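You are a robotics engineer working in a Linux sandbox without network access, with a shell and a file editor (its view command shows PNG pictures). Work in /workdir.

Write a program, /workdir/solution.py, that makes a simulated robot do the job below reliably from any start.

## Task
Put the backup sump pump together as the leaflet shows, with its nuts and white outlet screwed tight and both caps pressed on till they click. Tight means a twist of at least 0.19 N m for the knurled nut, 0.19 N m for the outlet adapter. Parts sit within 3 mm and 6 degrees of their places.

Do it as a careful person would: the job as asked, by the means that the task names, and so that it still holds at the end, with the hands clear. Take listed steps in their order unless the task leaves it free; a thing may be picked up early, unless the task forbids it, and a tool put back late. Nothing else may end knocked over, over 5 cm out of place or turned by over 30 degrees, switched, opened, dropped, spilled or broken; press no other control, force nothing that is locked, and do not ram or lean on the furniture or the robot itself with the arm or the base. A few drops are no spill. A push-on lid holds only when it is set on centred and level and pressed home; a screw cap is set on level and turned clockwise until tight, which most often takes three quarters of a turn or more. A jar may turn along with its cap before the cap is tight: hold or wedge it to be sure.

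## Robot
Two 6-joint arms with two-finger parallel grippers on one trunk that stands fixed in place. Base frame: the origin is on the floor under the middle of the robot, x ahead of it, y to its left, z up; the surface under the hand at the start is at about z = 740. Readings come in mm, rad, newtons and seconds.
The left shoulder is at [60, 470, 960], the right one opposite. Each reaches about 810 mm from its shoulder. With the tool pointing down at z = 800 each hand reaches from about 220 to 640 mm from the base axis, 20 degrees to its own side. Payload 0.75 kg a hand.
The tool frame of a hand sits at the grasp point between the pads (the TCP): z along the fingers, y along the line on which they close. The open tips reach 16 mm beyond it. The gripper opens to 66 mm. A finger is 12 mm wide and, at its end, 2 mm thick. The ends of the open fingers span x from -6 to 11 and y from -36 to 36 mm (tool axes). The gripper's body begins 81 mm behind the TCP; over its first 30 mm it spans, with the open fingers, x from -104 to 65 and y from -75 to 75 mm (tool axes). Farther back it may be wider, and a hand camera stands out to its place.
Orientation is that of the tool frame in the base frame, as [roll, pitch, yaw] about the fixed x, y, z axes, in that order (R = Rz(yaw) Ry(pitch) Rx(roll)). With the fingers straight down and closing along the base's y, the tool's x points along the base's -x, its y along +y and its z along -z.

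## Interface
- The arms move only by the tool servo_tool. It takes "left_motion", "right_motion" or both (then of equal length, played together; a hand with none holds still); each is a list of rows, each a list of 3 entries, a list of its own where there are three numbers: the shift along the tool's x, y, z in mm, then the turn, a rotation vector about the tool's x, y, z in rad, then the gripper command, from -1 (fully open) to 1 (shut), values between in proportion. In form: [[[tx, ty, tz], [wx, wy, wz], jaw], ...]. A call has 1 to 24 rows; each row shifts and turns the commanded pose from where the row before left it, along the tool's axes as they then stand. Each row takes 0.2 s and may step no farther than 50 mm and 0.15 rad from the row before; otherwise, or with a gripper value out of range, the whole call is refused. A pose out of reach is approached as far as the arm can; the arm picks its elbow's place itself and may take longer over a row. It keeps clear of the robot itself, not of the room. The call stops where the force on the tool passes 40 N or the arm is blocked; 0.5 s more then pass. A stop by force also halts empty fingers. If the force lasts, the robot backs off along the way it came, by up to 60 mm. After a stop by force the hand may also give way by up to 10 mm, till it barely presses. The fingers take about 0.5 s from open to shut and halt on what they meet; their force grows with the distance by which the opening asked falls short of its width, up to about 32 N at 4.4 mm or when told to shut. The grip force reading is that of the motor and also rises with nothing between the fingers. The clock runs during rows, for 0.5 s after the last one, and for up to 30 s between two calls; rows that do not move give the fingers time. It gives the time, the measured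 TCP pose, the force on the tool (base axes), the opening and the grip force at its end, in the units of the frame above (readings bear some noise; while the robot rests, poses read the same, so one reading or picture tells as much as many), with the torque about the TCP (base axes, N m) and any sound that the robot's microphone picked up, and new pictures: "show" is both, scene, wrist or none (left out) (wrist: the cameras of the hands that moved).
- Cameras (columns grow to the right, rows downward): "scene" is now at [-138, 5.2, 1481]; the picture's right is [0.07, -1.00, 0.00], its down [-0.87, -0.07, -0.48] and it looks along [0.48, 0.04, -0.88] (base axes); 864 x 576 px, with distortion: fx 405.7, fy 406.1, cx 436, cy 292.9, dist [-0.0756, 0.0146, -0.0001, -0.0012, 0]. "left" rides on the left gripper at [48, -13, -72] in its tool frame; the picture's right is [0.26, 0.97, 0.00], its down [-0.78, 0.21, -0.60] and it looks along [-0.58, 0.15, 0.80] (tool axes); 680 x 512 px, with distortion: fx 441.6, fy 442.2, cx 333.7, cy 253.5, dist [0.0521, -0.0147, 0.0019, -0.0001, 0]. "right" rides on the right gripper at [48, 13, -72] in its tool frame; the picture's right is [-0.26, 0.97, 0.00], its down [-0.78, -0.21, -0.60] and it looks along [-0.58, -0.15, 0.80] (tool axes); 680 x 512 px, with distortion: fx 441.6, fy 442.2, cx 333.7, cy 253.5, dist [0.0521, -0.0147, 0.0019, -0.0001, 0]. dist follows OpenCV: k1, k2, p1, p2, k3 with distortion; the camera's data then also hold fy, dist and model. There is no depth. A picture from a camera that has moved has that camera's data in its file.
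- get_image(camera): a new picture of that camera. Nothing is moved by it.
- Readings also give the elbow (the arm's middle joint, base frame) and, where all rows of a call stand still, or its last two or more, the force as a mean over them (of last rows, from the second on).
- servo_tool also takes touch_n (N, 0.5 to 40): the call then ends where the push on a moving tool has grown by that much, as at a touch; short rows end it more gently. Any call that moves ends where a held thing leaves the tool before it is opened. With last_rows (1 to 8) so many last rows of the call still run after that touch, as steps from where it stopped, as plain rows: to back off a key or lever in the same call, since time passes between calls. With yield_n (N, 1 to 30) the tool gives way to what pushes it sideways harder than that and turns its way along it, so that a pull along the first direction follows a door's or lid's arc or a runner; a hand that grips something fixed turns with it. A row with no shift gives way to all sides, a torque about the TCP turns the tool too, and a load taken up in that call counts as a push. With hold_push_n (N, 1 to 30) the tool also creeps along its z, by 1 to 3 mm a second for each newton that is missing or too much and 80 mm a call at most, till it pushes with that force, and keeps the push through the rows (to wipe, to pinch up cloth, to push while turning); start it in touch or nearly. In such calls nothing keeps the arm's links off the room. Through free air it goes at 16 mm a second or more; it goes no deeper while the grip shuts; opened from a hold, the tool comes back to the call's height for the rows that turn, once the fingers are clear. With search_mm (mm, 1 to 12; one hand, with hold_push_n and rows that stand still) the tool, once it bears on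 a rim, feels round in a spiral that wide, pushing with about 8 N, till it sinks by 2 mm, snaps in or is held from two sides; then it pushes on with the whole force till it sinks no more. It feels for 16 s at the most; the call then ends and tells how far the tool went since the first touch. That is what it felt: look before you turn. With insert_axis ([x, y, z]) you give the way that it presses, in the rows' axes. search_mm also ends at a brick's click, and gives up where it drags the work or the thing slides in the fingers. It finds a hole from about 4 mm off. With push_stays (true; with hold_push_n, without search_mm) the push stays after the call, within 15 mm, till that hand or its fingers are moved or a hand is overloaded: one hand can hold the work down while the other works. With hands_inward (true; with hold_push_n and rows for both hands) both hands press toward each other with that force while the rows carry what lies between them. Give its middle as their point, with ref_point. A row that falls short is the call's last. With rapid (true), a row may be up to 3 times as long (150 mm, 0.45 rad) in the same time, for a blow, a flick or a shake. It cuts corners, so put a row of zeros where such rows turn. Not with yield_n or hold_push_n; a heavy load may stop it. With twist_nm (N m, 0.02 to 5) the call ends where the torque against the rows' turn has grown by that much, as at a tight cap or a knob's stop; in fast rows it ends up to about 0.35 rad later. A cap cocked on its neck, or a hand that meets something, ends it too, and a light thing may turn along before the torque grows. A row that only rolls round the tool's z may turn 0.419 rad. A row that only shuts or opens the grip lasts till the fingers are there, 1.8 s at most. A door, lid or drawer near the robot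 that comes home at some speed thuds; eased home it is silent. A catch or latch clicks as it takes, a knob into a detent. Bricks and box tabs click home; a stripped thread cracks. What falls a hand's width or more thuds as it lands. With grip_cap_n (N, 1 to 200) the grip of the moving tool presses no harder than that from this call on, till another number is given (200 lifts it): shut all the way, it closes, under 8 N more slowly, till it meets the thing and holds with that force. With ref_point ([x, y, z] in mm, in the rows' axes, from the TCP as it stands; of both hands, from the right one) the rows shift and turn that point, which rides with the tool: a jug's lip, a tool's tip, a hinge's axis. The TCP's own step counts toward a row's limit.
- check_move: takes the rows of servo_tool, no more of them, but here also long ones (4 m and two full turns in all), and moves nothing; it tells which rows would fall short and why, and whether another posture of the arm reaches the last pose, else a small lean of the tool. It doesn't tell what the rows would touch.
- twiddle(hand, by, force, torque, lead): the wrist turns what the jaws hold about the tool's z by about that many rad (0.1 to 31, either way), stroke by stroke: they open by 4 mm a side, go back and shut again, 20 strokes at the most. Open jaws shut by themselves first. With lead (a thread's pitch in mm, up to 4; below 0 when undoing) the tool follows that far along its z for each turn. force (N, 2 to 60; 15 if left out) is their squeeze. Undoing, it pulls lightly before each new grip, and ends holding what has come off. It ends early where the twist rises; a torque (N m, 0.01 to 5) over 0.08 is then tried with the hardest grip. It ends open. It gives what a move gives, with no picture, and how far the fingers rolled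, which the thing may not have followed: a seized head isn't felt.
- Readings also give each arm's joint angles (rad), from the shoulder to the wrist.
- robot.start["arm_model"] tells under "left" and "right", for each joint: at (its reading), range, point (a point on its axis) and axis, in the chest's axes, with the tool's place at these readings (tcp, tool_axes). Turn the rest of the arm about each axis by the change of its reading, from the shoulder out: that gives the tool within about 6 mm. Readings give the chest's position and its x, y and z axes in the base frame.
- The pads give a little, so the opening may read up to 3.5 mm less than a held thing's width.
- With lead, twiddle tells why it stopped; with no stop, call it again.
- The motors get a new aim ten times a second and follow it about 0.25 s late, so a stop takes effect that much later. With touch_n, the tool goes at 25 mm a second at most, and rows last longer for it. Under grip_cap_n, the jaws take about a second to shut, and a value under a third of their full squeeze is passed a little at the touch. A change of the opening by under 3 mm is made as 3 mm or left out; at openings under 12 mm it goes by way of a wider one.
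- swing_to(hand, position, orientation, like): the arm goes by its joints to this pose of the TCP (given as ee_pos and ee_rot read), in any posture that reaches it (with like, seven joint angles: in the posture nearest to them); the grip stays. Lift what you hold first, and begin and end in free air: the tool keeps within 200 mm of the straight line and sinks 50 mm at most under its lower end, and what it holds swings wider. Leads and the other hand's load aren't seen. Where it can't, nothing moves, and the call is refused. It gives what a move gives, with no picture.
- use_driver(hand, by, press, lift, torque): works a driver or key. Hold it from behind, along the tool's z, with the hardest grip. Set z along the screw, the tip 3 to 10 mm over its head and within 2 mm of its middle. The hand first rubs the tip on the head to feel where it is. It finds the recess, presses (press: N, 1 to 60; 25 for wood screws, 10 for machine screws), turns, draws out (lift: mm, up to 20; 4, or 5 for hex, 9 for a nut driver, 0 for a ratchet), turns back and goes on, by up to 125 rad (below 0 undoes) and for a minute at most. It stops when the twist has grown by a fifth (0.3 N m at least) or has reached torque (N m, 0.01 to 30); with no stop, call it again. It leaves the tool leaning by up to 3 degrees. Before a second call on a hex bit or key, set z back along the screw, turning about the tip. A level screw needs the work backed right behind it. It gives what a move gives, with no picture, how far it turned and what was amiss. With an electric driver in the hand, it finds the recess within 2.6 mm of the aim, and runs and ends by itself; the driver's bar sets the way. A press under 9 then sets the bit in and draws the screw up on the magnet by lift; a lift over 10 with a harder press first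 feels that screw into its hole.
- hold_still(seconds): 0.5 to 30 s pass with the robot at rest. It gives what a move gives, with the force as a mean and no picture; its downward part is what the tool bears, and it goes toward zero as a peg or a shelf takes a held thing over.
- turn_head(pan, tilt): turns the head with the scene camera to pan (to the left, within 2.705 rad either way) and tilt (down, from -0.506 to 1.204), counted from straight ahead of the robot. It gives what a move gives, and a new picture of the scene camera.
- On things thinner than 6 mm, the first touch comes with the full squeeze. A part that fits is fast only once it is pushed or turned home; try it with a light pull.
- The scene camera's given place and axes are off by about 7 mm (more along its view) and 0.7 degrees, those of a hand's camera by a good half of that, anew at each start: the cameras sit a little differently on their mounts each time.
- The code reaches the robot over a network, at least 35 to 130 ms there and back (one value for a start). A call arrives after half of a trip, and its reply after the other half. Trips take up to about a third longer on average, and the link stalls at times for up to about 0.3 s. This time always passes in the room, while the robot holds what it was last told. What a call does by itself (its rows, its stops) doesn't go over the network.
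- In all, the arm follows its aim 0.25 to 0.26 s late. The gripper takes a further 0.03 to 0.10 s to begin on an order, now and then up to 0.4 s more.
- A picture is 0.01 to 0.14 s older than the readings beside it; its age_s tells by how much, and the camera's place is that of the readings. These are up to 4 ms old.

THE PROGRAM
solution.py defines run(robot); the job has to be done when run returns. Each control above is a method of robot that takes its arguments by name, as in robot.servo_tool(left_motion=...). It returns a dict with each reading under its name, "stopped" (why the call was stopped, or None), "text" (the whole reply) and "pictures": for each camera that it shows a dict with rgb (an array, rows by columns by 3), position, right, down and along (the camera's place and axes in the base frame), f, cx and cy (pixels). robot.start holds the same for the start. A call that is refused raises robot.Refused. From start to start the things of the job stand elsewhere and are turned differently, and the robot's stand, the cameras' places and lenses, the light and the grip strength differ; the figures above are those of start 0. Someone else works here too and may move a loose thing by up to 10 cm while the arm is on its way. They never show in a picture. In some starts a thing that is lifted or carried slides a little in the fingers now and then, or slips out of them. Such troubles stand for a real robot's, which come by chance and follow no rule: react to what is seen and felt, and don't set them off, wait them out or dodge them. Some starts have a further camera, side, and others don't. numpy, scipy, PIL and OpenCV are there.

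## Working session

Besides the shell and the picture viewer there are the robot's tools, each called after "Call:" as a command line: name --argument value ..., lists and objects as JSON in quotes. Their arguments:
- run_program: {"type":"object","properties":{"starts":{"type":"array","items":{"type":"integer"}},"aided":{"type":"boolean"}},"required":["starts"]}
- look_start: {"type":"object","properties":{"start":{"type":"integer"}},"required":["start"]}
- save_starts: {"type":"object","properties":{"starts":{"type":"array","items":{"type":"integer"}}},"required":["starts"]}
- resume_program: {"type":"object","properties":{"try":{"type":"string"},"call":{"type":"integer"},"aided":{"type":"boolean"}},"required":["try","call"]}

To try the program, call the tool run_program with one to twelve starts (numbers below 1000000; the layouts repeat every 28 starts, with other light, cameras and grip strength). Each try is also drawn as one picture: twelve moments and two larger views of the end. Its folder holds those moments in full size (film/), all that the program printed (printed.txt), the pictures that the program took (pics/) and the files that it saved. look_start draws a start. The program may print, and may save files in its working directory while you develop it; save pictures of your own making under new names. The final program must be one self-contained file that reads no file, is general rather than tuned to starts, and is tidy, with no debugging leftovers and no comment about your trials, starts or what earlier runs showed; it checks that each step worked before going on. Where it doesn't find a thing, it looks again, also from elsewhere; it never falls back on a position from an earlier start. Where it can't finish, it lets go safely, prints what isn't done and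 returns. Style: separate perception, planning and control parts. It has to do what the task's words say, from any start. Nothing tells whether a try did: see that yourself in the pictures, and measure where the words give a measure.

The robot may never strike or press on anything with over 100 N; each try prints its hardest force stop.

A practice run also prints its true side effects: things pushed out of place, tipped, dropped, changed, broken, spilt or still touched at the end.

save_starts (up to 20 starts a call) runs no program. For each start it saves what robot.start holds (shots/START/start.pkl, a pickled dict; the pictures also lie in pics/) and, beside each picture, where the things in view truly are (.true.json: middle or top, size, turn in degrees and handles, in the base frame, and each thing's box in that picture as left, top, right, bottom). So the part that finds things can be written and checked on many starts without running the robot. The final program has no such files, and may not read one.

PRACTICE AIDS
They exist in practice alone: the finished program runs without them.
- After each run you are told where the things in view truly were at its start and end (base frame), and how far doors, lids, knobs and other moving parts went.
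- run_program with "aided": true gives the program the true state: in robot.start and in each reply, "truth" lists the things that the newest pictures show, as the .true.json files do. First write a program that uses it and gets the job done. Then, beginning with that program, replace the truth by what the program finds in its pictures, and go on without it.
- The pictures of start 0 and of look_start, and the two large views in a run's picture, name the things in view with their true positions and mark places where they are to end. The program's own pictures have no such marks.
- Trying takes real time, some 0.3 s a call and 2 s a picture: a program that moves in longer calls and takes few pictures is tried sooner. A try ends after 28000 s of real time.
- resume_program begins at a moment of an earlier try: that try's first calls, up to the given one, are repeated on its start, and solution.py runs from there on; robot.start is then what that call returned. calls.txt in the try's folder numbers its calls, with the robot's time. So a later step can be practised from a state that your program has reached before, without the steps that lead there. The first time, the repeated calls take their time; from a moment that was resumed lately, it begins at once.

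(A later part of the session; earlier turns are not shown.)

Call:
run_program --starts '[1011,1016,39,40,43,50,30,47]' --aided true

```text
start 1011: the program ran to its end; ended at 1392 s after 584 calls; force stops 0; side effects: none; picture: runs/055_start1011/film.png
truly, at the start (base frame, mm): pump housing middle [414.0, 80.0, 782.0], turned -94.0 degrees; impeller shaft middle [540.0, -95.0, 782.0], turned -90.0 degrees; impeller middle [380.0, 580.0, 766.0], turned 141.0 degrees; seal ring middle [328.0, 386.0, 755.0], turned -86.0 degrees; pump motor middle [487.0, 347.0, 776.0], turned 168.0 degrees; check poppet middle [587.0, -158.0, 759.0], turned -55.0 degrees; riser pipe middle [303.0, -105.0, 780.0], turned 96.0 degrees; float rod middle [540.0, -215.0, 811.0], turned -90.0 degrees; float bumper middle [344.0, -283.0, 747.0], turned 70.0 degrees; float middle [643.0, -269.0, 765.0], turned 157.0 degrees; knurled nut middle [291.0, 170.0, 748.0], turned -72.0 degrees; knurled nut middle [449.0, -135.0, 748.0], turned -175.0 degrees; knurled nut middle [532.0, 209.0, 748.0], turned -112.0 degrees; terminal cap middle [603.0, 490.0, 750.0], turned -108.0 degrees; outlet adapter middle [347.0, -176.0, 763.0], turned -57.0 degrees; float stop middle [238.0, 66.0, 749.0], turned 77.0 degrees
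truly, at the end (base frame, mm): pump housing middle [414.0, 81.0, 782.0], turned -94.0 degrees; impeller shaft middle [414.0, 87.0, 784.0], turned -105.0 degrees; impeller middle [414.0, 87.0, 790.0], turned 87.0 degrees; seal ring middle [415.0, 86.0, 789.0], turned -65.0 degrees; pump motor middle [425.0, 86.0, 828.0], turned -94.0 degrees; check poppet middle [407.0, -31.0, 795.0], turned -29.0 degrees; riser pipe middle [407.0, -31.0, 855.0], turned 152.0 degrees; float rod middle [422.0, 202.0, 815.0], turned -122.0 degrees; float bumper middle [422.0, 202.0, 777.0], turned 157.0 degrees; float middle [423.0, 203.0, 809.0], turned -79.0 degrees; knurled nut middle [386.0, 144.0, 820.0], turned -83.0 degrees; knurled nut middle [378.0, 33.0, 820.0], turned 149.0 degrees; knurled nut middle [478.0, 82.0, 820.0], turned -66.0 degrees; terminal cap middle [415.0, 87.0, 864.0], turned -173.0 degrees; outlet adapter middle [406.0, -31.0, 814.0], turned -32.0 degrees; float stop middle [422.0, 202.0, 882.0], turned 61.0 degrees
The nut withstands 0.32 N m.
The nut withstands 0.39 N m.
The nut withstands 0.30 N m.
The nut withstands 0.40 N m.
The nut withstands 0.38 N m.
The nut withstands 0.30 N m.
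The adapter withstands 0.40 N m.

start 1016: the program ran to its end; ended at 1558 s after 649 calls; force stops 0; side effects: none; picture: runs/055_start1016/film.png
truly, at the start (base frame, mm): pump housing middle [505.0, 114.0, 782.0], turned -90.0 degrees; impeller shaft middle [590.0, -95.0, 782.0], turned -90.0 degrees; impeller middle [397.0, 604.0, 766.0], turned 81.0 degrees; seal ring middle [335.0, 368.0, 752.0], turned -90.0 degrees; pump motor middle [554.0, 352.0, 776.0], turned -23.0 degrees; check poppet middle [392.0, -34.0, 759.0], turned 149.0 degrees; riser pipe middle [582.0, -341.0, 780.0], turned 24.0 degrees; float rod middle [590.0, -215.0, 811.0], turned -90.0 degrees; float bumper middle [613.0, 25.0, 747.0], turned -88.0 degrees; float middle [493.0, -195.0, 765.0], turned -21.0 degrees; knurled nut middle [390.0, 180.0, 748.0], turned 50.0 degrees; knurled nut middle [659.0, 133.0, 748.0], turned -166.0 degrees; knurled nut middle [408.0, -274.0, 748.0], turned 45.0 degrees; terminal cap middle [475.0, 511.0, 750.0], turned 79.0 degrees; outlet adapter middle [477.0, -80.0, 763.0], turned 114.0 degrees; float stop middle [305.0, -85.0, 749.0], turned 0.0 degrees
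truly, at the end (base frame, mm): pump housing middle [434.0, 165.0, 782.0], turned -88.0 degrees; impeller shaft middle [434.0, 171.0, 784.0], turned 91.0 degrees; impeller middle [434.0, 171.0, 791.0], turned 22.0 degrees; seal ring middle [435.0, 172.0, 789.0], turned -46.0 degrees; pump motor middle [444.0, 172.0, 828.0], turned -87.0 degrees; check poppet middle [440.0, 53.0, 795.0], turned 167.0 degrees; riser pipe middle [439.0, 54.0, 855.0], turned 119.0 degrees; float rod middle [429.0, 287.0, 815.0], turned -111.0 degrees; float bumper middle [429.0, 287.0, 777.0], turned -171.0 degrees; float middle [429.0, 288.0, 809.0], turned 42.0 degrees; knurled nut middle [498.0, 174.0, 820.0], turned 47.0 degrees; knurled nut middle [400.0, 225.0, 820.0], turned 76.0 degrees; knurled nut middle [405.0, 115.0, 820.0], turned -77.0 degrees; terminal cap middle [434.0, 171.0, 864.0], turned 44.0 degrees; outlet adapter middle [439.0, 53.0, 814.0], turned 158.0 degrees; float stop middle [429.0, 287.0, 882.0], turned 25.0 degrees
The nut withstands 0.32 N m.
The nut withstands 0.31 N m.
The nut withstands 0.35 N m.
The nut withstands 0.32 N m.
The nut withstands 0.34 N m.
The nut withstands 0.34 N m.
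The adapter withstands 0.29 N m.

start 39: the program ran to its end; ended at 1692 s after 736 calls; force stops 0; side effects: none; picture: runs/055_start39/film.png
truly, at the start (base frame, mm): pump housing middle [508.0, 142.0, 782.0], turned -108.0 degrees; impeller shaft middle [590.0, -95.0, 782.0], turned -90.0 degrees; impeller middle [602.0, 623.0, 766.0], turned 148.0 degrees; seal ring middle [380.0, 367.0, 755.0], turned -89.0 degrees; pump motor middle [557.0, 418.0, 776.0], turned 98.0 degrees; check poppet middle [442.0, -333.0, 759.0], turned 162.0 degrees; riser pipe middle [406.0, -89.0, 780.0], turned -61.0 degrees; float rod middle [590.0, -215.0, 811.0], turned -90.0 degrees; float bumper middle [658.0, -172.0, 747.0], turned 99.0 degrees; float middle [437.0, -218.0, 765.0], turned 79.0 degrees; knurled nut middle [298.0, 227.0, 748.0], turned 162.0 degrees; knurled nut middle [345.0, 181.0, 748.0], turned -72.0 degrees; knurled nut middle [358.0, 32.0, 748.0], turned 63.0 degrees; terminal cap middle [385.0, 547.0, 750.0], turned -145.0 degrees; outlet adapter middle [729.0, -223.0, 763.0], turned 13.0 degrees; float stop middle [590.0, -287.0, 749.0], turned -100.0 degrees
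truly, at the end (base frame, mm): pump housing middle [482.0, 159.0, 782.0], turned -106.0 degrees; impeller shaft middle [483.0, 165.0, 784.0], turned 63.0 degrees; impeller middle [484.0, 165.0, 790.0], turned 110.0 degrees; seal ring middle [484.0, 164.0, 789.0], turned -85.0 degrees; pump motor middle [493.0, 163.0, 828.0], turned -106.0 degrees; check poppet middle [452.0, 52.0, 795.0], turned -94.0 degrees; riser pipe middle [452.0, 52.0, 855.0], turned -87.0 degrees; float rod middle [516.0, 276.0, 815.0], turned 168.0 degrees; float bumper middle [515.0, 277.0, 777.0], turned -126.0 degrees; float middle [515.0, 277.0, 809.0], turned 123.0 degrees; knurled nut middle [438.0, 120.0, 820.0], turned 108.0 degrees; knurled nut middle [468.0, 227.0, 820.0], turned -67.0 degrees; knurled nut middle [545.0, 148.0, 820.0], turned 23.0 degrees; terminal cap middle [484.0, 166.0, 864.0], turned 168.0 degrees; outlet adapter middle [452.0, 52.0, 814.0], turned -123.0 degrees; float stop middle [516.0, 276.0, 882.0], turned 10.0 degrees
The nut withstands 0.34 N m.
The nut withstands 0.29 N m.
The nut withstands 0.33 N m.
The nut withstands 0.30 N m.
The nut withstands 0.34 N m.
The nut withstands 0.32 N m.
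The adapter withstands 0.40 N m.
Setback: the bumper is not seen where it should be.
Setback: the bumper is not seen where it should be.

start 40: the program ran to its end; ended at 1833 s after 779 calls; force stops 2, the hardest at 40 N; side effects: none; picture: runs/055_start40/film.png
truly, at the start (base frame, mm): pump housing middle [572.0, 15.0, 782.0], turned 92.0 degrees; impeller shaft middle [590.0, -195.0, 782.0], turned -90.0 degrees; impeller middle [363.0, 434.0, 766.0], turned 24.0 degrees; seal ring middle [353.0, 216.0, 750.0], turned -86.0 degrees; pump motor middle [579.0, 247.0, 776.0], turned -172.0 degrees; check poppet middle [319.0, -273.0, 759.0], turned 4.0 degrees; riser pipe middle [467.0, -272.0, 780.0], turned 178.0 degrees; float rod middle [590.0, -315.0, 811.0], turned -90.0 degrees; float bumper middle [669.0, -283.0, 747.0], turned -74.0 degrees; float middle [433.0, -84.0, 765.0], turned 20.0 degrees; knurled nut middle [410.0, -245.0, 748.0], turned 64.0 degrees; knurled nut middle [458.0, -166.0, 748.0], turned 112.0 degrees; knurled nut middle [400.0, 124.0, 748.0], turned -126.0 degrees; terminal cap middle [717.0, 315.0, 750.0], turned -94.0 degrees; outlet adapter middle [497.0, -348.0, 763.0], turned 59.0 degrees; float stop middle [447.0, 76.0, 749.0], turned 121.0 degrees
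truly, at the end (base frame, mm): pump housing middle [478.0, 104.0, 782.0], turned 82.0 degrees; impeller shaft middle [477.0, 99.0, 784.0], turned -61.0 degrees; impeller middle [477.0, 99.0, 790.0], turned -8.0 degrees; seal ring middle [478.0, 99.0, 789.0], turned -53.0 degrees; pump motor middle [467.0, 99.0, 828.0], turned 81.0 degrees; check poppet middle [494.0, 215.0, 795.0], turned 48.0 degrees; riser pipe middle [494.0, 215.0, 855.0], turned -100.0 degrees; float rod middle [460.0, -16.0, 815.0], turned -20.0 degrees; float middle [460.0, -16.0, 809.0], turned -19.0 degrees; knurled nut middle [516.0, 149.0, 820.0], turned -151.0 degrees; knurled nut middle [500.0, 39.0, 820.0], turned -20.0 degrees; terminal cap middle [477.0, 98.0, 864.0], turned -85.0 degrees; outlet adapter middle [494.0, 215.0, 814.0], turned 159.0 degrees; float stop middle [460.0, -16.0, 882.0], turned 135.0 degrees; utility light switch middle [550.0, -645.0, 1204.0], turned to 50.0 degrees (shut 0.0, open 50.0)
truly, parts that move: utility light switch turns from 0 (shut) to 50 (open) degrees: 50 at the start, 50 to 50 on the way, 50 at the end
Setback: the shaft cannot be passed on as it is held.
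Setback: the shaft cannot be passed on as it is held.
Setback: the shaft cannot be passed on as it is held.
The nut withstands 0.33 N m.
The nut withstands 0.34 N m.
The nut withstands 0.33 N m.
The nut withstands 0.36 N m.
The nut withstands 0.34 N m.
The nut withstands 0.30 N m.
The adapter withstands 0.33 N m.

start 43: the program ran to its end; ended at 1715 s after 723 calls; force stops 0; side effects: none; picture: runs/055_start43/film.png
truly, at the start (base frame, mm): pump housing middle [524.0, 87.0, 782.0], turned -89.0 degrees; impeller shaft middle [640.0, -145.0, 782.0], turned -90.0 degrees; impeller middle [491.0, 508.0, 766.0], turned -109.0 degrees; seal ring middle [463.0, 337.0, 750.0], turned -87.0 degrees; pump motor middle [627.0, 351.0, 776.0], turned -173.0 degrees; check poppet middle [403.0, -218.0, 759.0], turned -140.0 degrees; riser pipe middle [564.0, -121.0, 780.0], turned 162.0 degrees; float rod middle [640.0, -265.0, 811.0], turned -90.0 degrees; float bumper middle [368.0, -100.0, 747.0], turned -87.0 degrees; float middle [695.0, -347.0, 765.0], turned 4.0 degrees; knurled nut middle [410.0, 135.0, 748.0], turned 164.0 degrees; knurled nut middle [341.0, 189.0, 748.0], turned 25.0 degrees; knurled nut middle [350.0, 87.0, 748.0], turned 116.0 degrees; terminal cap middle [639.0, 511.0, 750.0], turned 113.0 degrees; outlet adapter middle [480.0, -321.0, 763.0], turned -148.0 degrees; float stop middle [530.0, -192.0, 749.0], turned -31.0 degrees
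truly, at the end (base frame, mm): pump housing middle [417.0, 144.0, 782.0], turned -82.0 degrees; impeller shaft middle [417.0, 150.0, 784.0], turned 4.0 degrees; impeller middle [416.0, 150.0, 790.0], turned 180.0 degrees; seal ring middle [416.0, 150.0, 789.0], turned -130.0 degrees; pump motor middle [426.0, 151.0, 828.0], turned -82.0 degrees; check poppet middle [433.0, 32.0, 795.0], turned -171.0 degrees; riser pipe middle [433.0, 33.0, 855.0], turned -175.0 degrees; float rod middle [399.0, 265.0, 815.0], turned 56.0 degrees; float middle [400.0, 264.0, 809.0], turned 20.0 degrees; knurled nut middle [393.0, 90.0, 820.0], turned 115.0 degrees; knurled nut middle [377.0, 200.0, 820.0], turned 7.0 degrees; knurled nut middle [480.0, 159.0, 820.0], turned 125.0 degrees; terminal cap middle [416.0, 150.0, 864.0], turned 121.0 degrees; outlet adapter middle [433.0, 33.0, 814.0], turned -174.0 degrees; float stop middle [400.0, 265.0, 882.0], turned 37.0 degrees; utility light switch middle [600.0, -596.0, 1204.0], turned to 50.0 degrees (shut 0.0, open 50.0)
truly, parts that move: utility light switch turns from 0 (shut) to 50 (open) degrees: 50 at the start, 50 to 50 on the way, 50 at the end
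The nut withstands 0.32 N m.
The nut withstands 0.36 N m.
The nut withstands 0.36 N m.
The nut withstands 0.29 N m.
The nut withstands 0.36 N m.
The nut withstands 0.32 N m.
Setback: the poppet is not seen where it should be.
The adapter withstands 0.35 N m.

start 50: the program ran to its end; ended at 1910 s after 761 calls; force stops 0; side effects: none; picture: runs/055_start50/film.png
truly, at the start (base frame, mm): pump housing middle [629.0, 100.0, 782.0], turned -93.0 degrees; impeller shaft middle [690.0, -95.0, 782.0], turned -90.0 degrees; impeller middle [486.0, 514.0, 766.0], turned -16.0 degrees; seal ring middle [475.0, 385.0, 755.0], turned -90.0 degrees; pump motor middle [656.0, 358.0, 776.0], turned 43.0 degrees; check poppet middle [730.0, -165.0, 759.0], turned -104.0 degrees; riser pipe middle [456.0, -262.0, 780.0], turned -33.0 degrees; float rod middle [690.0, -215.0, 811.0], turned -90.0 degrees; float bumper middle [599.0, -121.0, 747.0], turned -163.0 degrees; float middle [505.0, -167.0, 765.0], turned -19.0 degrees; knurled nut middle [502.0, 219.0, 748.0], turned -116.0 degrees; knurled nut middle [480.0, 288.0, 748.0], turned -46.0 degrees; knurled nut middle [464.0, 139.0, 748.0], turned 0.0 degrees; terminal cap middle [734.0, 532.0, 750.0], turned -95.0 degrees; outlet adapter middle [609.0, -313.0, 763.0], turned -144.0 degrees; float stop middle [404.0, -61.0, 749.0], turned 8.0 degrees
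truly, at the end (base frame, mm): pump housing middle [445.0, 201.0, 782.0], turned -69.0 degrees; impeller shaft middle [442.0, 206.0, 784.0], turned 120.0 degrees; impeller middle [442.0, 206.0, 791.0], turned -70.0 degrees; seal ring middle [441.0, 206.0, 789.0], turned -131.0 degrees; pump motor middle [452.0, 210.0, 828.0], turned -69.0 degrees; check poppet middle [485.0, 97.0, 795.0], turned -98.0 degrees; riser pipe middle [485.0, 97.0, 855.0], turned 123.0 degrees; float rod middle [400.0, 314.0, 815.0], turned -20.0 degrees; float bumper middle [400.0, 314.0, 777.0], turned 113.0 degrees; float middle [401.0, 314.0, 809.0], turned -81.0 degrees; knurled nut middle [393.0, 246.0, 820.0], turned -118.0 degrees; knurled nut middle [433.0, 143.0, 820.0], turned -91.0 degrees; knurled nut middle [502.0, 229.0, 820.0], turned -10.0 degrees; terminal cap middle [443.0, 207.0, 864.0], turned 9.0 degrees; outlet adapter middle [485.0, 96.0, 814.0], turned 119.0 degrees; float stop middle [400.0, 314.0, 882.0], turned 90.0 degrees
The nut withstands 0.38 N m.
The nut withstands 0.36 N m.
The nut withstands 0.32 N m.
The nut withstands 0.29 N m.
The nut withstands 0.47 N m.
The nut withstands 0.33 N m.
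Setback: the adapter does not go in.
Setback: the adapter is not seen where it should be.
Setback: the adapter is not seen where it should be.
The adapter withstands 0.42 N m.

start 30: the program ran to its end; ended at 1556 s after 668 calls; force stops 0; side effects: none; picture: runs/055_start30/film.png
truly, at the start (base frame, mm): pump housing middle [524.0, 106.0, 782.0], turned -92.0 degrees; impeller shaft middle [590.0, -95.0, 782.0], turned -90.0 degrees; impeller middle [422.0, 559.0, 766.0], turned -111.0 degrees; seal ring middle [369.0, 369.0, 755.0], turned -87.0 degrees; pump motor middle [534.0, 336.0, 776.0], turned -85.0 degrees; check poppet middle [391.0, -70.0, 759.0], turned -119.0 degrees; riser pipe middle [627.0, -164.0, 780.0], turned -40.0 degrees; float rod middle [590.0, -215.0, 811.0], turned -90.0 degrees; float bumper middle [376.0, 114.0, 747.0], turned -131.0 degrees; float middle [583.0, -383.0, 765.0], turned -144.0 degrees; knurled nut middle [649.0, 140.0, 748.0], turned 129.0 degrees; knurled nut middle [325.0, -39.0, 748.0], turned -113.0 degrees; knurled nut middle [333.0, -101.0, 748.0], turned -151.0 degrees; terminal cap middle [592.0, 495.0, 750.0], turned 33.0 degrees; outlet adapter middle [442.0, -158.0, 763.0], turned 6.0 degrees; float stop middle [512.0, -107.0, 749.0], turned -131.0 degrees
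truly, at the end (base frame, mm): pump housing middle [446.0, 151.0, 782.0], turned -87.0 degrees; impeller shaft middle [445.0, 157.0, 784.0], turned 114.0 degrees; impeller middle [445.0, 157.0, 790.0], turned -168.0 degrees; seal ring middle [446.0, 158.0, 789.0], turned -72.0 degrees; pump motor middle [456.0, 158.0, 828.0], turned -87.0 degrees; check poppet middle [451.0, 39.0, 795.0], turned -102.0 degrees; riser pipe middle [452.0, 39.0, 855.0], turned 90.0 degrees; float rod middle [440.0, 273.0, 815.0], turned -22.0 degrees; float bumper middle [440.0, 273.0, 777.0], turned -113.0 degrees; float middle [440.0, 272.0, 809.0], turned -74.0 degrees; knurled nut middle [416.0, 100.0, 820.0], turned -124.0 degrees; knurled nut middle [509.0, 160.0, 820.0], turned -91.0 degrees; knurled nut middle [411.0, 211.0, 820.0], turned 178.0 degrees; terminal cap middle [446.0, 157.0, 864.0], turned -20.0 degrees; outlet adapter middle [452.0, 39.0, 814.0], turned 83.0 degrees; float stop middle [440.0, 273.0, 882.0], turned -37.0 degrees
The nut withstands 0.31 N m.
The nut withstands 0.33 N m.
The nut withstands 0.39 N m.
The nut withstands 0.41 N m.
The nut withstands 0.43 N m.
The nut withstands 0.35 N m.
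The adapter withstands 0.37 N m.
Setback: the bumper is not seen where it should be.

start 47: the program ran to its end; ended at 1517 s after 630 calls; force stops 0; side effects: none; picture: runs/055_start47/film.png
truly, at the start (base frame, mm): pump housing middle [501.0, 81.0, 782.0], turned -95.0 degrees; impeller shaft middle [590.0, -145.0, 782.0], turned -90.0 degrees; impeller middle [348.0, 470.0, 766.0], turned -54.0 degrees; seal ring middle [375.0, 335.0, 755.0], turned -90.0 degrees; pump motor middle [653.0, 397.0, 776.0], turned 148.0 degrees; check poppet middle [453.0, -257.0, 759.0], turned 25.0 degrees; riser pipe middle [620.0, -370.0, 780.0], turned 35.0 degrees; float rod middle [590.0, -265.0, 811.0], turned -90.0 degrees; float bumper middle [514.0, -101.0, 747.0], turned 83.0 degrees; float middle [479.0, -162.0, 765.0], turned -39.0 degrees; knurled nut middle [384.0, 236.0, 748.0], turned -95.0 degrees; knurled nut middle [379.0, -143.0, 748.0], turned 45.0 degrees; knurled nut middle [318.0, 205.0, 748.0], turned 90.0 degrees; terminal cap middle [497.0, 485.0, 750.0], turned 60.0 degrees; outlet adapter middle [710.0, -205.0, 763.0], turned -136.0 degrees; float stop middle [317.0, 45.0, 749.0], turned 54.0 degrees
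truly, at the end (base frame, mm): pump housing middle [429.0, 138.0, 782.0], turned -92.0 degrees; impeller shaft middle [430.0, 144.0, 784.0], turned 133.0 degrees; impeller middle [429.0, 144.0, 790.0], turned -92.0 degrees; seal ring middle [430.0, 145.0, 789.0], turned -72.0 degrees; pump motor middle [440.0, 144.0, 828.0], turned -92.0 degrees; check poppet middle [426.0, 26.0, 795.0], turned 142.0 degrees; riser pipe middle [427.0, 26.0, 855.0], turned 116.0 degrees; float rod middle [433.0, 260.0, 815.0], turned -61.0 degrees; float middle [433.0, 260.0, 809.0], turned 35.0 degrees; knurled nut middle [399.0, 200.0, 820.0], turned -92.0 degrees; knurled nut middle [396.0, 89.0, 820.0], turned 164.0 degrees; knurled nut middle [494.0, 142.0, 820.0], turned 90.0 degrees; terminal cap middle [430.0, 144.0, 864.0], turned 13.0 degrees; outlet adapter middle [426.0, 26.0, 814.0], turned -48.0 degrees; float stop middle [433.0, 260.0, 882.0], turned 81.0 degrees; utility light switch middle [550.0, -595.0, 1204.0], turned to 50.0 degrees (shut 0.0, open 50.0)
truly, parts that move: utility light switch turns from 0 (shut) to 50 (open) degrees: 50 at the start, 50 to 50 on the way, 50 at the end
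The nut withstands 0.41 N m.
The nut withstands 0.38 N m.
The nut withstands 0.32 N m.
The nut withstands 0.30 N m.
The nut withstands 0.30 N m.
The nut withstands 0.39 N m.
The adapter withstands 0.31 N m.
```

```bash
cd /workdir/dev; for s in 1011 1016 39 40 43 50 30 47; do echo "--- $s"; grep -a 'TRUE float bumper' ../runs/055_start$s/log.txt | tail -1; W=170 ./lg 055_start$s | grep -v '? ' | awk '/===== shaft/{p=1} /===== impeller/{p=0} p' | grep -E 'leg|meeting|in hand|lowered|TRUE imp|SETB|REGA|rests|shut' | head -50; done
```

```text
--- 1011
1208.9    TRUE float bumper in housing [-115.3   -0.5   30. ] foot [770.0, 784.0] tilt 0 yaw 157.0
 126.9 leg shaft right goal 4.15 goal [0.  3.4] lean 27.0
 147.4   shut shaft 6.7 32.5
 149.2   in hand [-0.4 -0.   1.2 -0.  -0.  -0.2]
 161.7   lowered [-2.5  2.9 18. ] tilt 0.92 [-5.0, -7.3, 7.8]
 161.7    TRUE impeller shaft in housing [-2.2  2.4 24. ] foot [764.0, 840.0] tilt 1 yaw -102.0
 168.7   lowered [-1.1  0.8 12.1] tilt 0.45 [2.6, 3.8, 3.1]
 168.7    TRUE impeller shaft in housing [-1.1  0.5 18. ] foot [758.0, 834.0] tilt 2 yaw -104.0
 170.3   lowered [-1.   0.7  0.6] tilt 0.7 [1.0, 2.5, 5.5]
 170.3    TRUE impeller shaft in housing [-1.1  0.5  6. ] foot [746.0, 822.0] tilt 2 yaw -105.0
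 173.0   rests [0.  0.1 0.2] tilt 0.17
 173.0    TRUE impeller shaft in housing [ 0.  -0.4  6. ] foot [746.0, 822.0] tilt 0 yaw -105.0
--- 1016
1357.1    TRUE float bumper in housing [-116.1   -0.7   30. ] foot [770.0, 784.0] tilt 0 yaw -171.0
 193.6 leg shaft right hand 16.97 goal [ 0.  21.3] lean 45.0
 217.6   shut shaft 6.8 33.1
 219.5   in hand [-1.5  0.  -0.4  0.1  0.1 -0.4]
 219.5   meeting 5.0 (array([369.6,   0.9, 956.2]), 10.513817191452157, 18.99999999999999)
 248.9   shut shaft 6.8 33.0
 260.4   in hand [ 0.  -0.  -0.3  0.2  0.5  0.4]
 274.0   lowered [ 0.5 -0.3  9.3] tilt 0.86 [0.3, -1.3, 3.6]
 274.0    TRUE impeller shaft in housing [-0.  -0.8 16. ] foot [756.0, 832.0] tilt 0 yaw 92.0
 275.6   lowered [ 0.7 -0.8 -0.7] tilt 1.6 [0.0, -0.1, 6.9]
 275.6    TRUE impeller shaft in housing [0.  0.2 6. ] foot [746.0, 822.0] tilt 0 yaw 92.0
 278.4   rests [ 0.   0.1 -0. ] tilt 0.3
 278.4    TRUE impeller shaft in housing [0.  0.2 6. ] foot [746.0, 822.0] tilt 0 yaw 92.0
--- 39
1443.9    TRUE float bumper in housing [-115.8    0.4   30. ] foot [770.0, 784.0] tilt 0 yaw -126.0
 166.5 leg shaft right hand 16.83 goal [ 0. 43.] lean 64.0
 188.0   REGAINED shaft
 196.9   shut shaft 6.8 24.2
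 198.7   in hand [-0.2  0.1 -0.9 -0.3 -0.8  0.1]
 198.7   meeting 3.58 (array([364.2,  -9.5, 957.2]), 28.778233442650322, 18.99999999999999)
 222.8   shut shaft 6.8 23.8
 230.6   in hand [ 0.1  0.1 -0.3  0.3 -0.1  0.1]
 245.3   lowered [-0.   0.5  8.7] tilt 0.1 [1.1, -0.8, 1.6]
 245.3    TRUE impeller shaft in housing [-0.3  0.3 15. ] foot [755.0, 831.0] tilt 0 yaw 64.0
 246.8   lowered [ 0.3 -0.2 -0.4] tilt 0.91 [-2.1, 0.7, 5.9]
 246.8    TRUE impeller shaft in housing [-0.3  0.3  6. ] foot [746.0, 822.0] tilt 1 yaw 64.0
 249.3   rests [-0.   0.  -0.1] tilt 0.17
 249.3    TRUE impeller shaft in housing [-0.3  0.3  6. ] foot [746.0, 822.0] tilt 0 yaw 64.0
--- 40
1667.4    TRUE float bumper in housing [-115.3    1.1   30. ] foot [770.0, 784.0] tilt 0 yaw -105.0
 252.8 leg shaft right goal 6.74 goal [0.  5.6] lean 34.0
 278.5   shut shaft 6.8 31.2
 280.3   in hand [ 0.1 -0.   0.8 -0.1 -0.7 -0.3]
 280.3   meeting inf False
 280.3 SETBACK the shaft cannot be passed on as it is held
 282.4   meeting inf False
 282.4 SETBACK the shaft cannot be passed on as it is held
 284.4   meeting inf False
 284.4 SETBACK the shaft cannot be passed on as it is held
 294.5 leg shaft left goal 0.42 goal [0.  5.6] lean 10.0
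 319.7   shut shaft 6.8 30.7
 321.5   in hand [ 0.5 -0.2  0.5 -0.4  0.3  0.2]
 330.7   lowered [-0.1 -0.2  9.4] tilt 0.09 [0.7, -0.2, 2.2]
 330.7    TRUE impeller shaft in housing [-0.1  0.2 16. ] foot [756.0, 832.0] tilt 0 yaw -61.0
 332.1   lowered [-0.7 -1.1 -0.7] tilt 0.12 [-1.0, 1.4, 8.3]
 332.1    TRUE impeller shaft in housing [ 0.1 -0.8  6. ] foot [746.0, 822.0] tilt 0 yaw -61.0
 335.6   rests [-0.1 -0.  -0.1] tilt 0.09
 335.6    TRUE impeller shaft in housing [-0.1  0.2  6. ] foot [746.0, 822.0] tilt 0 yaw -61.0
--- 43
1467.5    TRUE float bumper in housing [-116.2    0.    30. ] foot [770.0, 784.0] tilt 0 yaw -168.0
 303.0 leg shaft right goal 20.19 goal [ 0.  18.5] lean 45.0
 326.6   shut shaft 6.7 33.0
 328.4   in hand [-1.7  0.1 -0.  -0.  -0.6  0.2]
 354.4   lowered [ 0.2 -0.3  8.5] tilt 0.3 [-9.6, -11.2, 2.9]
 354.4    TRUE impeller shaft in housing [-1.1 -0.  14. ] foot [754.0, 830.0] tilt 1 yaw 7.0
 355.9   lowered [-0.1 -0.4  0.5] tilt 0.14 [-6.4, -7.5, 4.0]
 355.9    TRUE impeller shaft in housing [-1.1 -0.   6. ] foot [746.0, 822.0] tilt 1 yaw 6.0
 359.0   rests [-0.  -0.3 -0.1] tilt 0.38
 359.0    TRUE impeller shaft in housing [-0.1 -0.2  6. ] foot [746.0, 822.0] tilt 0 yaw 6.0
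--- 50
1727.4    TRUE float bumper in housing [-116.6   -1.2   30. ] foot [770.0, 784.0] tilt 0 yaw 113.0
 336.3 leg shaft right hand 24.28 goal [ 0. inf] lean 54.0
 336.3 leg shaft right hand 24.28 goal [ 0. inf] lean 54.0
 336.3 leg shaft right hand 24.28 goal [ 0. inf] lean 54.0
 336.3 leg shaft right hand 20.6 goal [ 0. inf] lean 64.0
 361.4   shut shaft 6.8 32.9
 363.1   in hand [ 1.   0.  -0.9  0.  -0.8  0.1]
 363.1   meeting 9.03 (array([366.2,  -6.6, 954.6]), 18.86535997617389, 34.0)
 384.0   shut shaft 6.8 33.2
 392.1   in hand [-0.2 -0.1 -1.1 -0.1 -0.3 -0.2]
 411.8   lowered [-0.3  0.1  9.7] tilt 0.14 [0.7, -1.0, 2.3]
 411.8    TRUE impeller shaft in housing [-0.7 -0.7 15. ] foot [755.0, 831.0] tilt 0 yaw 119.0
 413.5   lowered [-0.3  0.4  0.2] tilt 0.33 [-2.8, 4.3, 6.3]
 413.5    TRUE impeller shaft in housing [-0.7 -0.7  6. ] foot [746.0, 822.0] tilt 0 yaw 119.0
 417.0   rests [-0.  -0.   0.1] tilt 0.09
 417.0    TRUE impeller shaft in housing [-0.7 -0.7  6. ] foot [746.0, 822.0] tilt 0 yaw 119.0
--- 30
1296.3    TRUE float bumper in housing [-116.2   -0.6   33. ] foot [773.0, 787.0] tilt 1 yaw -113.0
 175.9 leg shaft right hand 15.09 goal [ 0.  20.1] lean 45.0
 202.2   shut shaft 6.8 27.0
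 204.0   in hand [ 0.4 -0.  -0.6  0.1  0.1 -0.3]
 204.0   meeting 4.59 (array([368.8,   2.2, 957.5]), 10.498436100542168, 18.99999999999999)
 230.7   shut shaft 6.8 27.1
 241.8   in hand [ 0.8  0.  -0.6  0.2  0.2  0.1]
 247.7   REGAINED housing
 256.2   lowered [-0.5  0.6  8.9] tilt 0.72 [0.8, -0.8, 2.2]
 256.2    TRUE impeller shaft in housing [-1.   0.4 15. ] foot [755.0, 831.0] tilt 1 yaw 115.0
 257.8   lowered [ 0.5 -0.7 -0.3] tilt 1.1 [-7.0, 7.3, 3.3]
 257.8    TRUE impeller shaft in housing [0.  0.3 6. ] foot [746.0, 822.0] tilt 0 yaw 114.0
 260.3   rests [-0.1  0.  -0. ] tilt 0.19
 260.3    TRUE impeller shaft in housing [0.  0.3 6. ] foot [746.0, 822.0] tilt 0 yaw 114.0
--- 47
1323.5    TRUE float bumper in housing [-116.1   -0.3   30. ] foot [770.0, 784.0] tilt 0 yaw 35.0
 212.2 leg shaft right hand 15.09 goal [ 0.  18.7] lean 45.0
 237.7   shut shaft 6.7 25.1
 239.5   in hand [ 0.9 -0.   0.1 -0.3  0.2 -0.1]
 239.5   meeting 4.51 (array([368.5,   2.9, 957.2]), 10.427427337039344, 18.99999999999999)
 264.7   shut shaft 6.7 25.3
 275.9   in hand [-0.9 -0.  -0.8  0.   0.3 -0.1]
 287.8   lowered [-0.2  0.4  9.4] tilt 0.28 [0.5, -1.8, 3.3]
 287.8    TRUE impeller shaft in housing [ 0.  -0.1 16. ] foot [756.0, 832.0] tilt 0 yaw 133.0
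 289.2   lowered [ 0.4 -0.3 -0.3] tilt 0.61 [-0.8, 0.1, 8.0]
 289.2    TRUE impeller shaft in housing [ 1.  -0.1  6. ] foot [746.0, 822.0] tilt 0 yaw 133.0
 292.7   rests [ 0.   0.1 -0. ] tilt 0.14
 292.7    TRUE impeller shaft in housing [ 1.  -0.1  6. ] foot [746.0, 822.0] tilt 0 yaw 133.0
```

```bash
cd /workdir/dev; F='^ *[0-9.]* *\(housing\|motor\|nut\|rack\|impeller\|ring\|cap\|stop\|float\|poppet\|riser\) q'; W=170 ./lg 055_start50 | grep -v '? ' | awk '/===== adapter/{p=1} /===== riser/{p=0} p' | grep -v 'stroke\|settle' | head -120; W=170 ./lg 055_start40 | grep -v '? ' | awk '/===== shaft/{p=1} /===== impeller/{p=0} p' | head -24
```

```text
1141.1 [real 1268] ===== adapter
1141.1 leg adapter right goal 3.19 goal [0.2 1.3] lean 41.0
1146.2     pic 195 right seen adapter | miss rod1
1147.9     pic 196 right seen adapter | miss rod1
1149.7     pic 197 right seen adapter | miss rod1
1152.1   shut adapter 41.8 32.8
1153.8     pic 198 right seen adapter | miss rod1
1153.8   in hand [ 0.1  0.   0.4 -0.1 -0.1  0.1]
1162.9   REGAINED adapter
1162.9     pic 199 right seen housing motor | miss rod1
1167.5     pic 200 right seen nut adapter housing motor | miss rod1
1167.5   at [ 0.1 -3.2 22.1] tilt 0.67 [0. 0.]
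1168.9   REGAINED adapter
1168.9     pic 201 right seen nut housing motor | miss rod1
1168.9   at [ 0.6 -2.7 13.1] tilt 0.98 [0. 0.]
1171.7     pic 202 right seen nut adapter housing motor | miss rod1
1171.7   lowered [-0.1  0.4  9.8] tilt 1.41 [-7.6, -10.0, 6.9]
1171.7    TRUE pump housing in housing [0. 0. 0.] foot [740.0, 824.0] tilt 0 yaw -69.0
1171.7    TRUE outlet adapter in housing [117.8   1.   60.5] foot [799.0, 848.0] tilt 1 yaw -24.0
1173.5   REGAINED adapter
1173.5     pic 203 right seen nut housing motor | miss rod1
1173.5   at [-0.7  0.7 28.7] tilt 0.88 [0. 0.]
1175.2   REGAINED adapter
1175.2     pic 204 right seen nut housing motor | miss rod1
1175.2   at [ 0.4  0.6 18. ] tilt 0.16 [0. 0.]
1177.9   REGAINED adapter
1177.9     pic 205 right seen nut housing motor | miss rod1
1177.9   lowered [-0.3  1.1 10.2] tilt 0.28 [-4.6, -4.0, 6.7]
1177.9    TRUE pump housing in housing [0. 0. 0.] foot [740.0, 824.0] tilt 0 yaw -69.0
1177.9    TRUE outlet adapter in housing [117.2   2.3  60.5] foot [800.0, 848.0] tilt 1 yaw -24.0
1182.2   REGAINED adapter
1182.2     pic 206 right seen nut housing motor | miss rod1
1182.2   at [ 2.7  0.3 26.8] tilt 1.99 [2. 0.]
1184.0   REGAINED adapter
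1184.0     pic 207 right seen nut housing motor | miss rod1
1184.0   at [ 1.6  0.5 18.4] tilt 0.05 [2. 0.]
1190.7   REGAINED adapter
1190.7     pic 208 right seen nut housing motor | miss rod1
1190.7   lowered [ 0.3  0.7 11.2] tilt 0.33 [-6.2, -8.3, 5.8]
1190.7    TRUE pump housing in housing [0. 0. 0.] foot [740.0, 824.0] tilt 0 yaw -69.0
1190.7    TRUE outlet adapter in housing [118.1   1.9  61. ] foot [801.0, 849.0] tilt 0 yaw -23.0
1195.2   REGAINED adapter
1195.2     pic 209 right seen nut housing motor | miss rod1
1195.2   at [-1.5  0.2 27.3] tilt 0.41 [-2.  0.]
1199.7   REGAINED adapter
1199.7     pic 210 right seen nut housing motor | miss rod1
1199.7   at [-2.   0.6 16.6] tilt 0.25 [-2.  0.]
1205.1   REGAINED adapter
1205.1     pic 211 right seen nut housing motor | miss rod1
1205.1   lowered [-3.8  1.9 12.2] tilt 0.42 [0.8, 1.4, 6.4]
1205.1    TRUE pump housing in housing [0. 0. 0.] foot [740.0, 824.0] tilt 0 yaw -69.0
1205.1    TRUE outlet adapter in housing [114.4   3.4  62.5] foot [802.0, 850.0] tilt 1 yaw -23.0
1209.4   REGAINED adapter
1209.4     pic 212 right seen nut housing motor | miss rod1
1209.4   at [-1.2  1.8 26.6] tilt 0.54 [-1.   1.7]
1213.8   REGAINED adapter
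1213.8     pic 213 right seen nut housing motor | miss rod1
1213.8   at [-1.2  2.2 15.9] tilt 0.24 [-1.   1.7]
1218.3   REGAINED adapter
1218.3     pic 214 right seen nut housing motor | miss rod1
1218.3   lowered [-1.8  3.5 12. ] tilt 0.26 [-1.3, -0.2, 6.6]
1218.3    TRUE pump housing in housing [0. 0. 0.] foot [740.0, 824.0] tilt 0 yaw -69.0
1218.3    TRUE outlet adapter in housing [116.1   4.9  62. ] foot [802.0, 849.0] tilt 0 yaw -23.0
1222.7   REGAINED adapter
1222.7     pic 215 right seen nut housing motor | miss rod1
1222.7   at [ 1.7 -1.3 27.2] tilt 0.37 [ 1.  -1.7]
1227.0   REGAINED adapter
1227.0     pic 216 right seen nut housing motor | miss rod1
1227.0   at [ 1.  -2.9 15.1] tilt 0.18 [ 1.  -1.7]
1233.6   REGAINED adapter
1233.6     pic 217 right seen nut housing motor | miss rod1
1233.6   lowered [ 0.1 -1.   9.1] tilt 1.12 [1.1, 1.2, 5.9]
1233.6    TRUE pump housing in housing [0. 0. 0.] foot [740.0, 824.0] tilt 0 yaw -69.0
1233.6    TRUE outlet adapter in housing [117.8   1.   59.5] foot [799.0, 847.0] tilt 1 yaw -23.0
1238.1   REGAINED adapter
1238.1     pic 218 right seen housing motor | miss rod1
1238.1   at [-1.2  0.4 29.1] tilt 1.6 [-1.  -1.7]
1242.4   REGAINED adapter
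1242.4     pic 219 right seen nut housing motor | miss rod1
1242.4   at [ 0.4 -0.5 14.9] tilt 0.39 [-1.  -1.7]
1248.9   REGAINED adapter
1248.9     pic 220 right seen nut housing motor | miss rod1
1248.9   lowered [-0.6 -1.3  9.3] tilt 1.38 [-4.2, -4.7, 6.1]
1248.9    TRUE pump housing in housing [0. 0. 0.] foot [740.0, 824.0] tilt 0 yaw -69.0
1248.9    TRUE outlet adapter in housing [117.4   0.1  59.5] foot [799.0, 847.0] tilt 1 yaw -22.0
1253.5   REGAINED adapter
1253.5     pic 221 right seen nut housing motor | miss rod1
1253.5   at [-0.2  1.9 27.3] tilt 0.45 [1.  1.7]
1257.9   REGAINED adapter
1257.9     pic 222 right seen nut housing motor | miss rod1
1257.9   at [ 0.8  0.9 14.6] tilt 0.26 [1.  1.7]
1263.9   REGAINED adapter
1263.9     pic 223 right seen nut housing motor | miss rod1
1263.9   lowered [ 0.7  2.  11.7] tilt 0.53 [-7.6, -8.5, 9.2]
1263.9    TRUE pump housing in housing [0. 0. 0.] foot [740.0, 824.0] tilt 0 yaw -69.0
1263.9    TRUE outlet adapter in housing [118.5   2.9  61.5] foot [801.0, 849.0] tilt 1 yaw -22.0
1263.9 SETBACK the adapter does not go in
1268.5 search [] left 77.06 [506.3 348.5 940.7]
1286.2     pic 224 left seen float rack poppet nut bumper housing motor nut riser stop | miss rod1
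1286.2 search [] left 29.1 [ 326.9  106.7 1029.9]
1296.7     pic 225 left seen rack poppet nut nut housing motor nut stop | miss rod1
1296.7 [real 1544] ===== adapter
1315.9   REGAINED adapter
1315.9     pic 226 right seen cap | miss rod1
1319.5   REGAINED adapter
1319.5     pic 227 right seen nut cap housing | miss rod1
1319.5   at [-0.6 -0.4 26.8] tilt 0.14 [0. 0.]
1323.2   REGAINED adapter
1323.2     pic 228 right seen | miss rod1
1323.2   at [-1.5 -0.2 17.7] tilt 0.29 [0. 0.]
1328.9     pic 229 right seen cap housing motor | miss adapter1 rod1
1328.9 SETBACK the adapter is not seen where it should be
1333.9 search [] left 76.83 [506.3 348.5 940.7]
1352.8     pic 230 left seen float rack poppet nut bumper housing motor nut riser stop | miss adapter1 rod1
1352.8 search [] left 28.49 [ 326.9  106.7 1029.9]
1363.3     pic 231 left seen rack poppet nut nut housing motor nut stop | miss adapter1 rod1
1363.3 [real 1625] ===== adapter
1382.2     pic 232 right seen cap | miss adapter2 rod1
1382.2 SETBACK the adapter is not seen where it should be
1398.5     pic 233 right seen housing | miss adapter3 rod1
 252.8 [real 206] ===== shaft
 252.8 leg shaft right goal 6.74 goal [0.  5.6] lean 34.0
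 272.0     pic 47 right seen shaft rack cap housing | miss
 273.9     pic 48 right seen shaft rack cap housing | miss
 273.9   settle [-0.5 -2.2  0.3]
 275.7     pic 49 right seen shaft rack cap | miss
 275.7   settle [ 1.2 -0.3 -1.2]
 276.8   settle [ 1.4 -0.4 -1.2]
 277.5   settle [ 1.2  0.2 -0.2]
 278.5   shut shaft 6.8 31.2
 280.3     pic 50 right seen shaft housing | miss
 280.3   in hand [ 0.1 -0.   0.8 -0.1 -0.7 -0.3]
 280.3   meeting inf False
 280.3 SETBACK the shaft cannot be passed on as it is held
 282.4 [real 227] ===== shaft
 282.4   meeting inf False
 282.4 SETBACK the shaft cannot be passed on as it is held
 284.4 [real 229] ===== shaft
 284.4   meeting inf False
 284.4 SETBACK the shaft cannot be passed on as it is held
 289.1   TURNS 3.0 0.64 0.66 0.66
 289.1     pic 51 right seen nut ring shaft housing motor stop | miss
 294.5     pic 52 right seen nut ring shaft housing impeller stop | miss
 294.5 [real 241] ===== shaft
```

```bash
cd /workdir/dev; for s in 39 30; do W=170 ./lg 055_start$s | grep -v '? ' | awk '/===== bumper/{p=1} /===== float/{p=0} p' | grep -v 'stroke\|settle' | head -70; done
```

```text
1247.2 [real 1467] ===== bumper
1247.2 leg bumper right bench 12.14 goal [1.6 inf] lean 27.0
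1266.9     pic 215 right seen bumper | miss
1268.7     pic 216 right seen bumper | miss
1270.2     pic 217 right seen bumper | miss
1271.4   shut bumper 20.8 23.8
1273.2     pic 218 right seen bumper | miss
1273.2   in hand [-0.7  0.1 -0.3 -0.  -0.5  0.4]
1282.4     pic 219 right seen motor nut housing bumper | miss
1287.7     pic 220 right seen housing bumper | miss
1287.7 leg bumper left goal 3.61 goal [1.6 inf] lean 15.0
1309.8     pic 221 left seen housing bumper | miss
1311.6     pic 222 left seen housing bumper | miss
1314.0     pic 223 left seen housing bumper | miss
1316.1   shut bumper 20.8 24.0
1317.9     pic 224 left seen housing bumper | miss
1317.9   in hand [ 0.3 -0.1 -1.8 -0.3 -0.7 -0.1]
1324.3     pic 225 left seen bumper housing nut rod motor | miss
1326.2     pic 226 left seen bumper housing nut rod motor | miss
1326.2   at [ -0.8  -3.6 124.9] tilt 0.3 [0. 0.]
1327.9     pic 227 left seen bumper housing nut rod motor | miss
1327.9   at [  0.5  -0.5 114.5] tilt 0.28 [0. 0.]
1332.3     pic 228 left seen bumper housing nut rod motor | miss
1332.3   lowered [ -0.2  -1.8 101.7] tilt 0.7 [-0.5, 0.7, 2.7]
1332.3    TRUE float rod in housing [-116.5   -0.8    8.5] foot [748.0, 883.0] tilt 1 yaw 168.0
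1332.3    TRUE float bumper in housing [-116.2   -1.8  132. ] foot [872.0, 886.0] tilt 1 yaw 121.0
1337.0     pic 229 left seen rod housing bumper | miss
1337.0   lowered [ 0.3 -1.1  1. ] tilt 0.49 [2.1, -0.3, 2.9]
1337.0    TRUE float rod in housing [-117.5   -1.1    8.5] foot [748.0, 883.0] tilt 1 yaw 168.0
1337.0    TRUE float bumper in housing [-116.5   -0.8   32. ] foot [772.0, 786.0] tilt 0 yaw 121.0
1339.9     pic 230 left seen rod housing | miss bumper1
1339.9 SETBACK the bumper is not seen where it should be
1342.3 search [] left 80.46 [483.  498.5 945.6]
1349.0     pic 231 left seen nut housing nut adapter rod motor | miss
1349.0 search [] left 28.23 [358.1 217.9 947.1]
1359.3     pic 232 left seen nut housing nut rod cap motor | miss bumper1
1359.3 [real 1574] ===== bumper
1363.9   REGAINED bumper
1363.9     pic 233 left seen nut rod housing | miss
1363.9 leg bumper left goal 4.98 goal [2.5 inf] lean 19.0
1370.8     pic 234 left seen nut housing rod rack motor | miss bumper1
1370.8 SETBACK the bumper is not seen where it should be
1373.3 search [] left 80.33 [483.  498.5 945.6]
1378.8     pic 235 left seen nut housing nut adapter rod motor | miss
1378.8 search [] left 28.13 [358.1 217.9 947.1]
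1389.2     pic 236 left seen nut housing nut rod cap motor | miss bumper1
1389.2 [real 1593] ===== bumper
1393.8     pic 237 left seen bumper housing nut rod motor | miss
1393.8 leg bumper left goal 4.55 goal [2.5 inf] lean 15.0
1406.3   REGAINED bumper
1406.3     pic 238 left seen nut rod housing motor | miss
1408.3   REGAINED bumper
1408.3     pic 239 left seen nut rod housing motor | miss
1411.9   REGAINED bumper
1411.9     pic 240 left seen rod housing motor | miss
1415.8   shut bumper 20.8 23.9
1417.6     pic 241 left seen bumper housing nut rod motor | miss
1417.6   in hand [ 3.7 -0.1  1.4  0.7  3.9 -1.1]
1429.0     pic 242 left seen nut bumper housing rod motor | miss
1430.9     pic 243 left seen motor rod housing bumper | miss
1430.9   at [ -1.6  -0.2 124.8] tilt 0.43 [0. 0.]
1432.3     pic 244 left seen motor rod housing bumper | miss
1432.3   at [ -1.3  -0.8 116.6] tilt 0.19 [0. 0.]
1436.7     pic 245 left seen motor rod housing bumper | miss
1436.7   lowered [ -0.1   0.6 104.7] tilt 0.86 [2.1, -0.8, 3.2]
1436.7    TRUE float rod in housing [-115.6   -0.5    8. ] foot [748.0, 883.0] tilt 0 yaw 168.0
1436.7    TRUE float bumper in housing [-115.6   -0.5  134. ] foot [874.0, 889.0] tilt 2 yaw -126.0
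1441.5     pic 246 left seen rod housing bumper | miss
1441.5   lowered [0.1 0.1 2.2] tilt 0.42 [1.7, 0.8, 3.1]
1441.5    TRUE float rod in housing [-115.8    0.4    8. ] foot [748.0, 883.0] tilt 0 yaw 168.0
1266.6 [real 1499] ===== bumper
1266.6 leg bumper left goal 3.61 goal [1.6 inf] lean 15.0
1273.5     pic 215 left seen motor housing bumper | miss
1275.4     pic 216 left seen bumper | miss
1277.0     pic 217 left seen bumper | miss
1278.2   shut bumper 20.5 26.8
1280.0     pic 218 left seen housing bumper | miss
1280.0   in hand [ 0.7 -0.1 -0.2 -0.3 -0.6 -0.3]
1285.4     pic 219 left seen bumper housing nut rod motor | miss
1287.3     pic 220 left seen bumper housing nut rod motor | miss
1287.3   at [ -0.5   1.1 127.2] tilt 0.34 [0. 0.]
1288.9     pic 221 left seen bumper housing nut rod motor | miss
1288.9   at [ -0.8   1.1 116.3] tilt 0.27 [0. 0.]
1291.5     pic 222 left seen nut rod housing bumper | miss
1291.5   lowered [  0.5  -0.  104.2] tilt 0.53 [2.3, -1.3, 3.4]
1291.5    TRUE float rod in housing [-116.1    0.4    8. ] foot [748.0, 883.0] tilt 0 yaw -19.0
1291.5    TRUE float bumper in housing [-116.1    0.4  135. ] foot [875.0, 889.0] tilt 1 yaw -113.0
1296.3     pic 223 left seen rod housing bumper | miss
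1296.3   lowered [-0.3  0.5  2.3] tilt 0.55 [-0.3, -0.1, 2.0]
1296.3    TRUE float rod in housing [-116.1    0.4    8. ] foot [748.0, 883.0] tilt 0 yaw -20.0
1296.3    TRUE float bumper in housing [-116.2   -0.6   33. ] foot [773.0, 787.0] tilt 1 yaw -113.0
1298.8     pic 224 left seen rod housing motor | miss bumper1
1298.8 SETBACK the bumper is not seen where it should be
1301.2 search [] left 78.46 [400.  497.9 945.6]
1308.0     pic 225 left seen housing nut rod cap motor | miss bumper1
1308.0 search [] left 27.75 [265.3 219.8 947.1]
1318.3     pic 226 left seen bumper housing nut rod cap motor | miss
1318.3 [real 1557] ===== bumper
1323.3     pic 227 left seen nut bumper housing rod motor | miss
1324.9 [real 1562] CHECKPOINT fit bumper call 574 1324.9_2820_-3668
```

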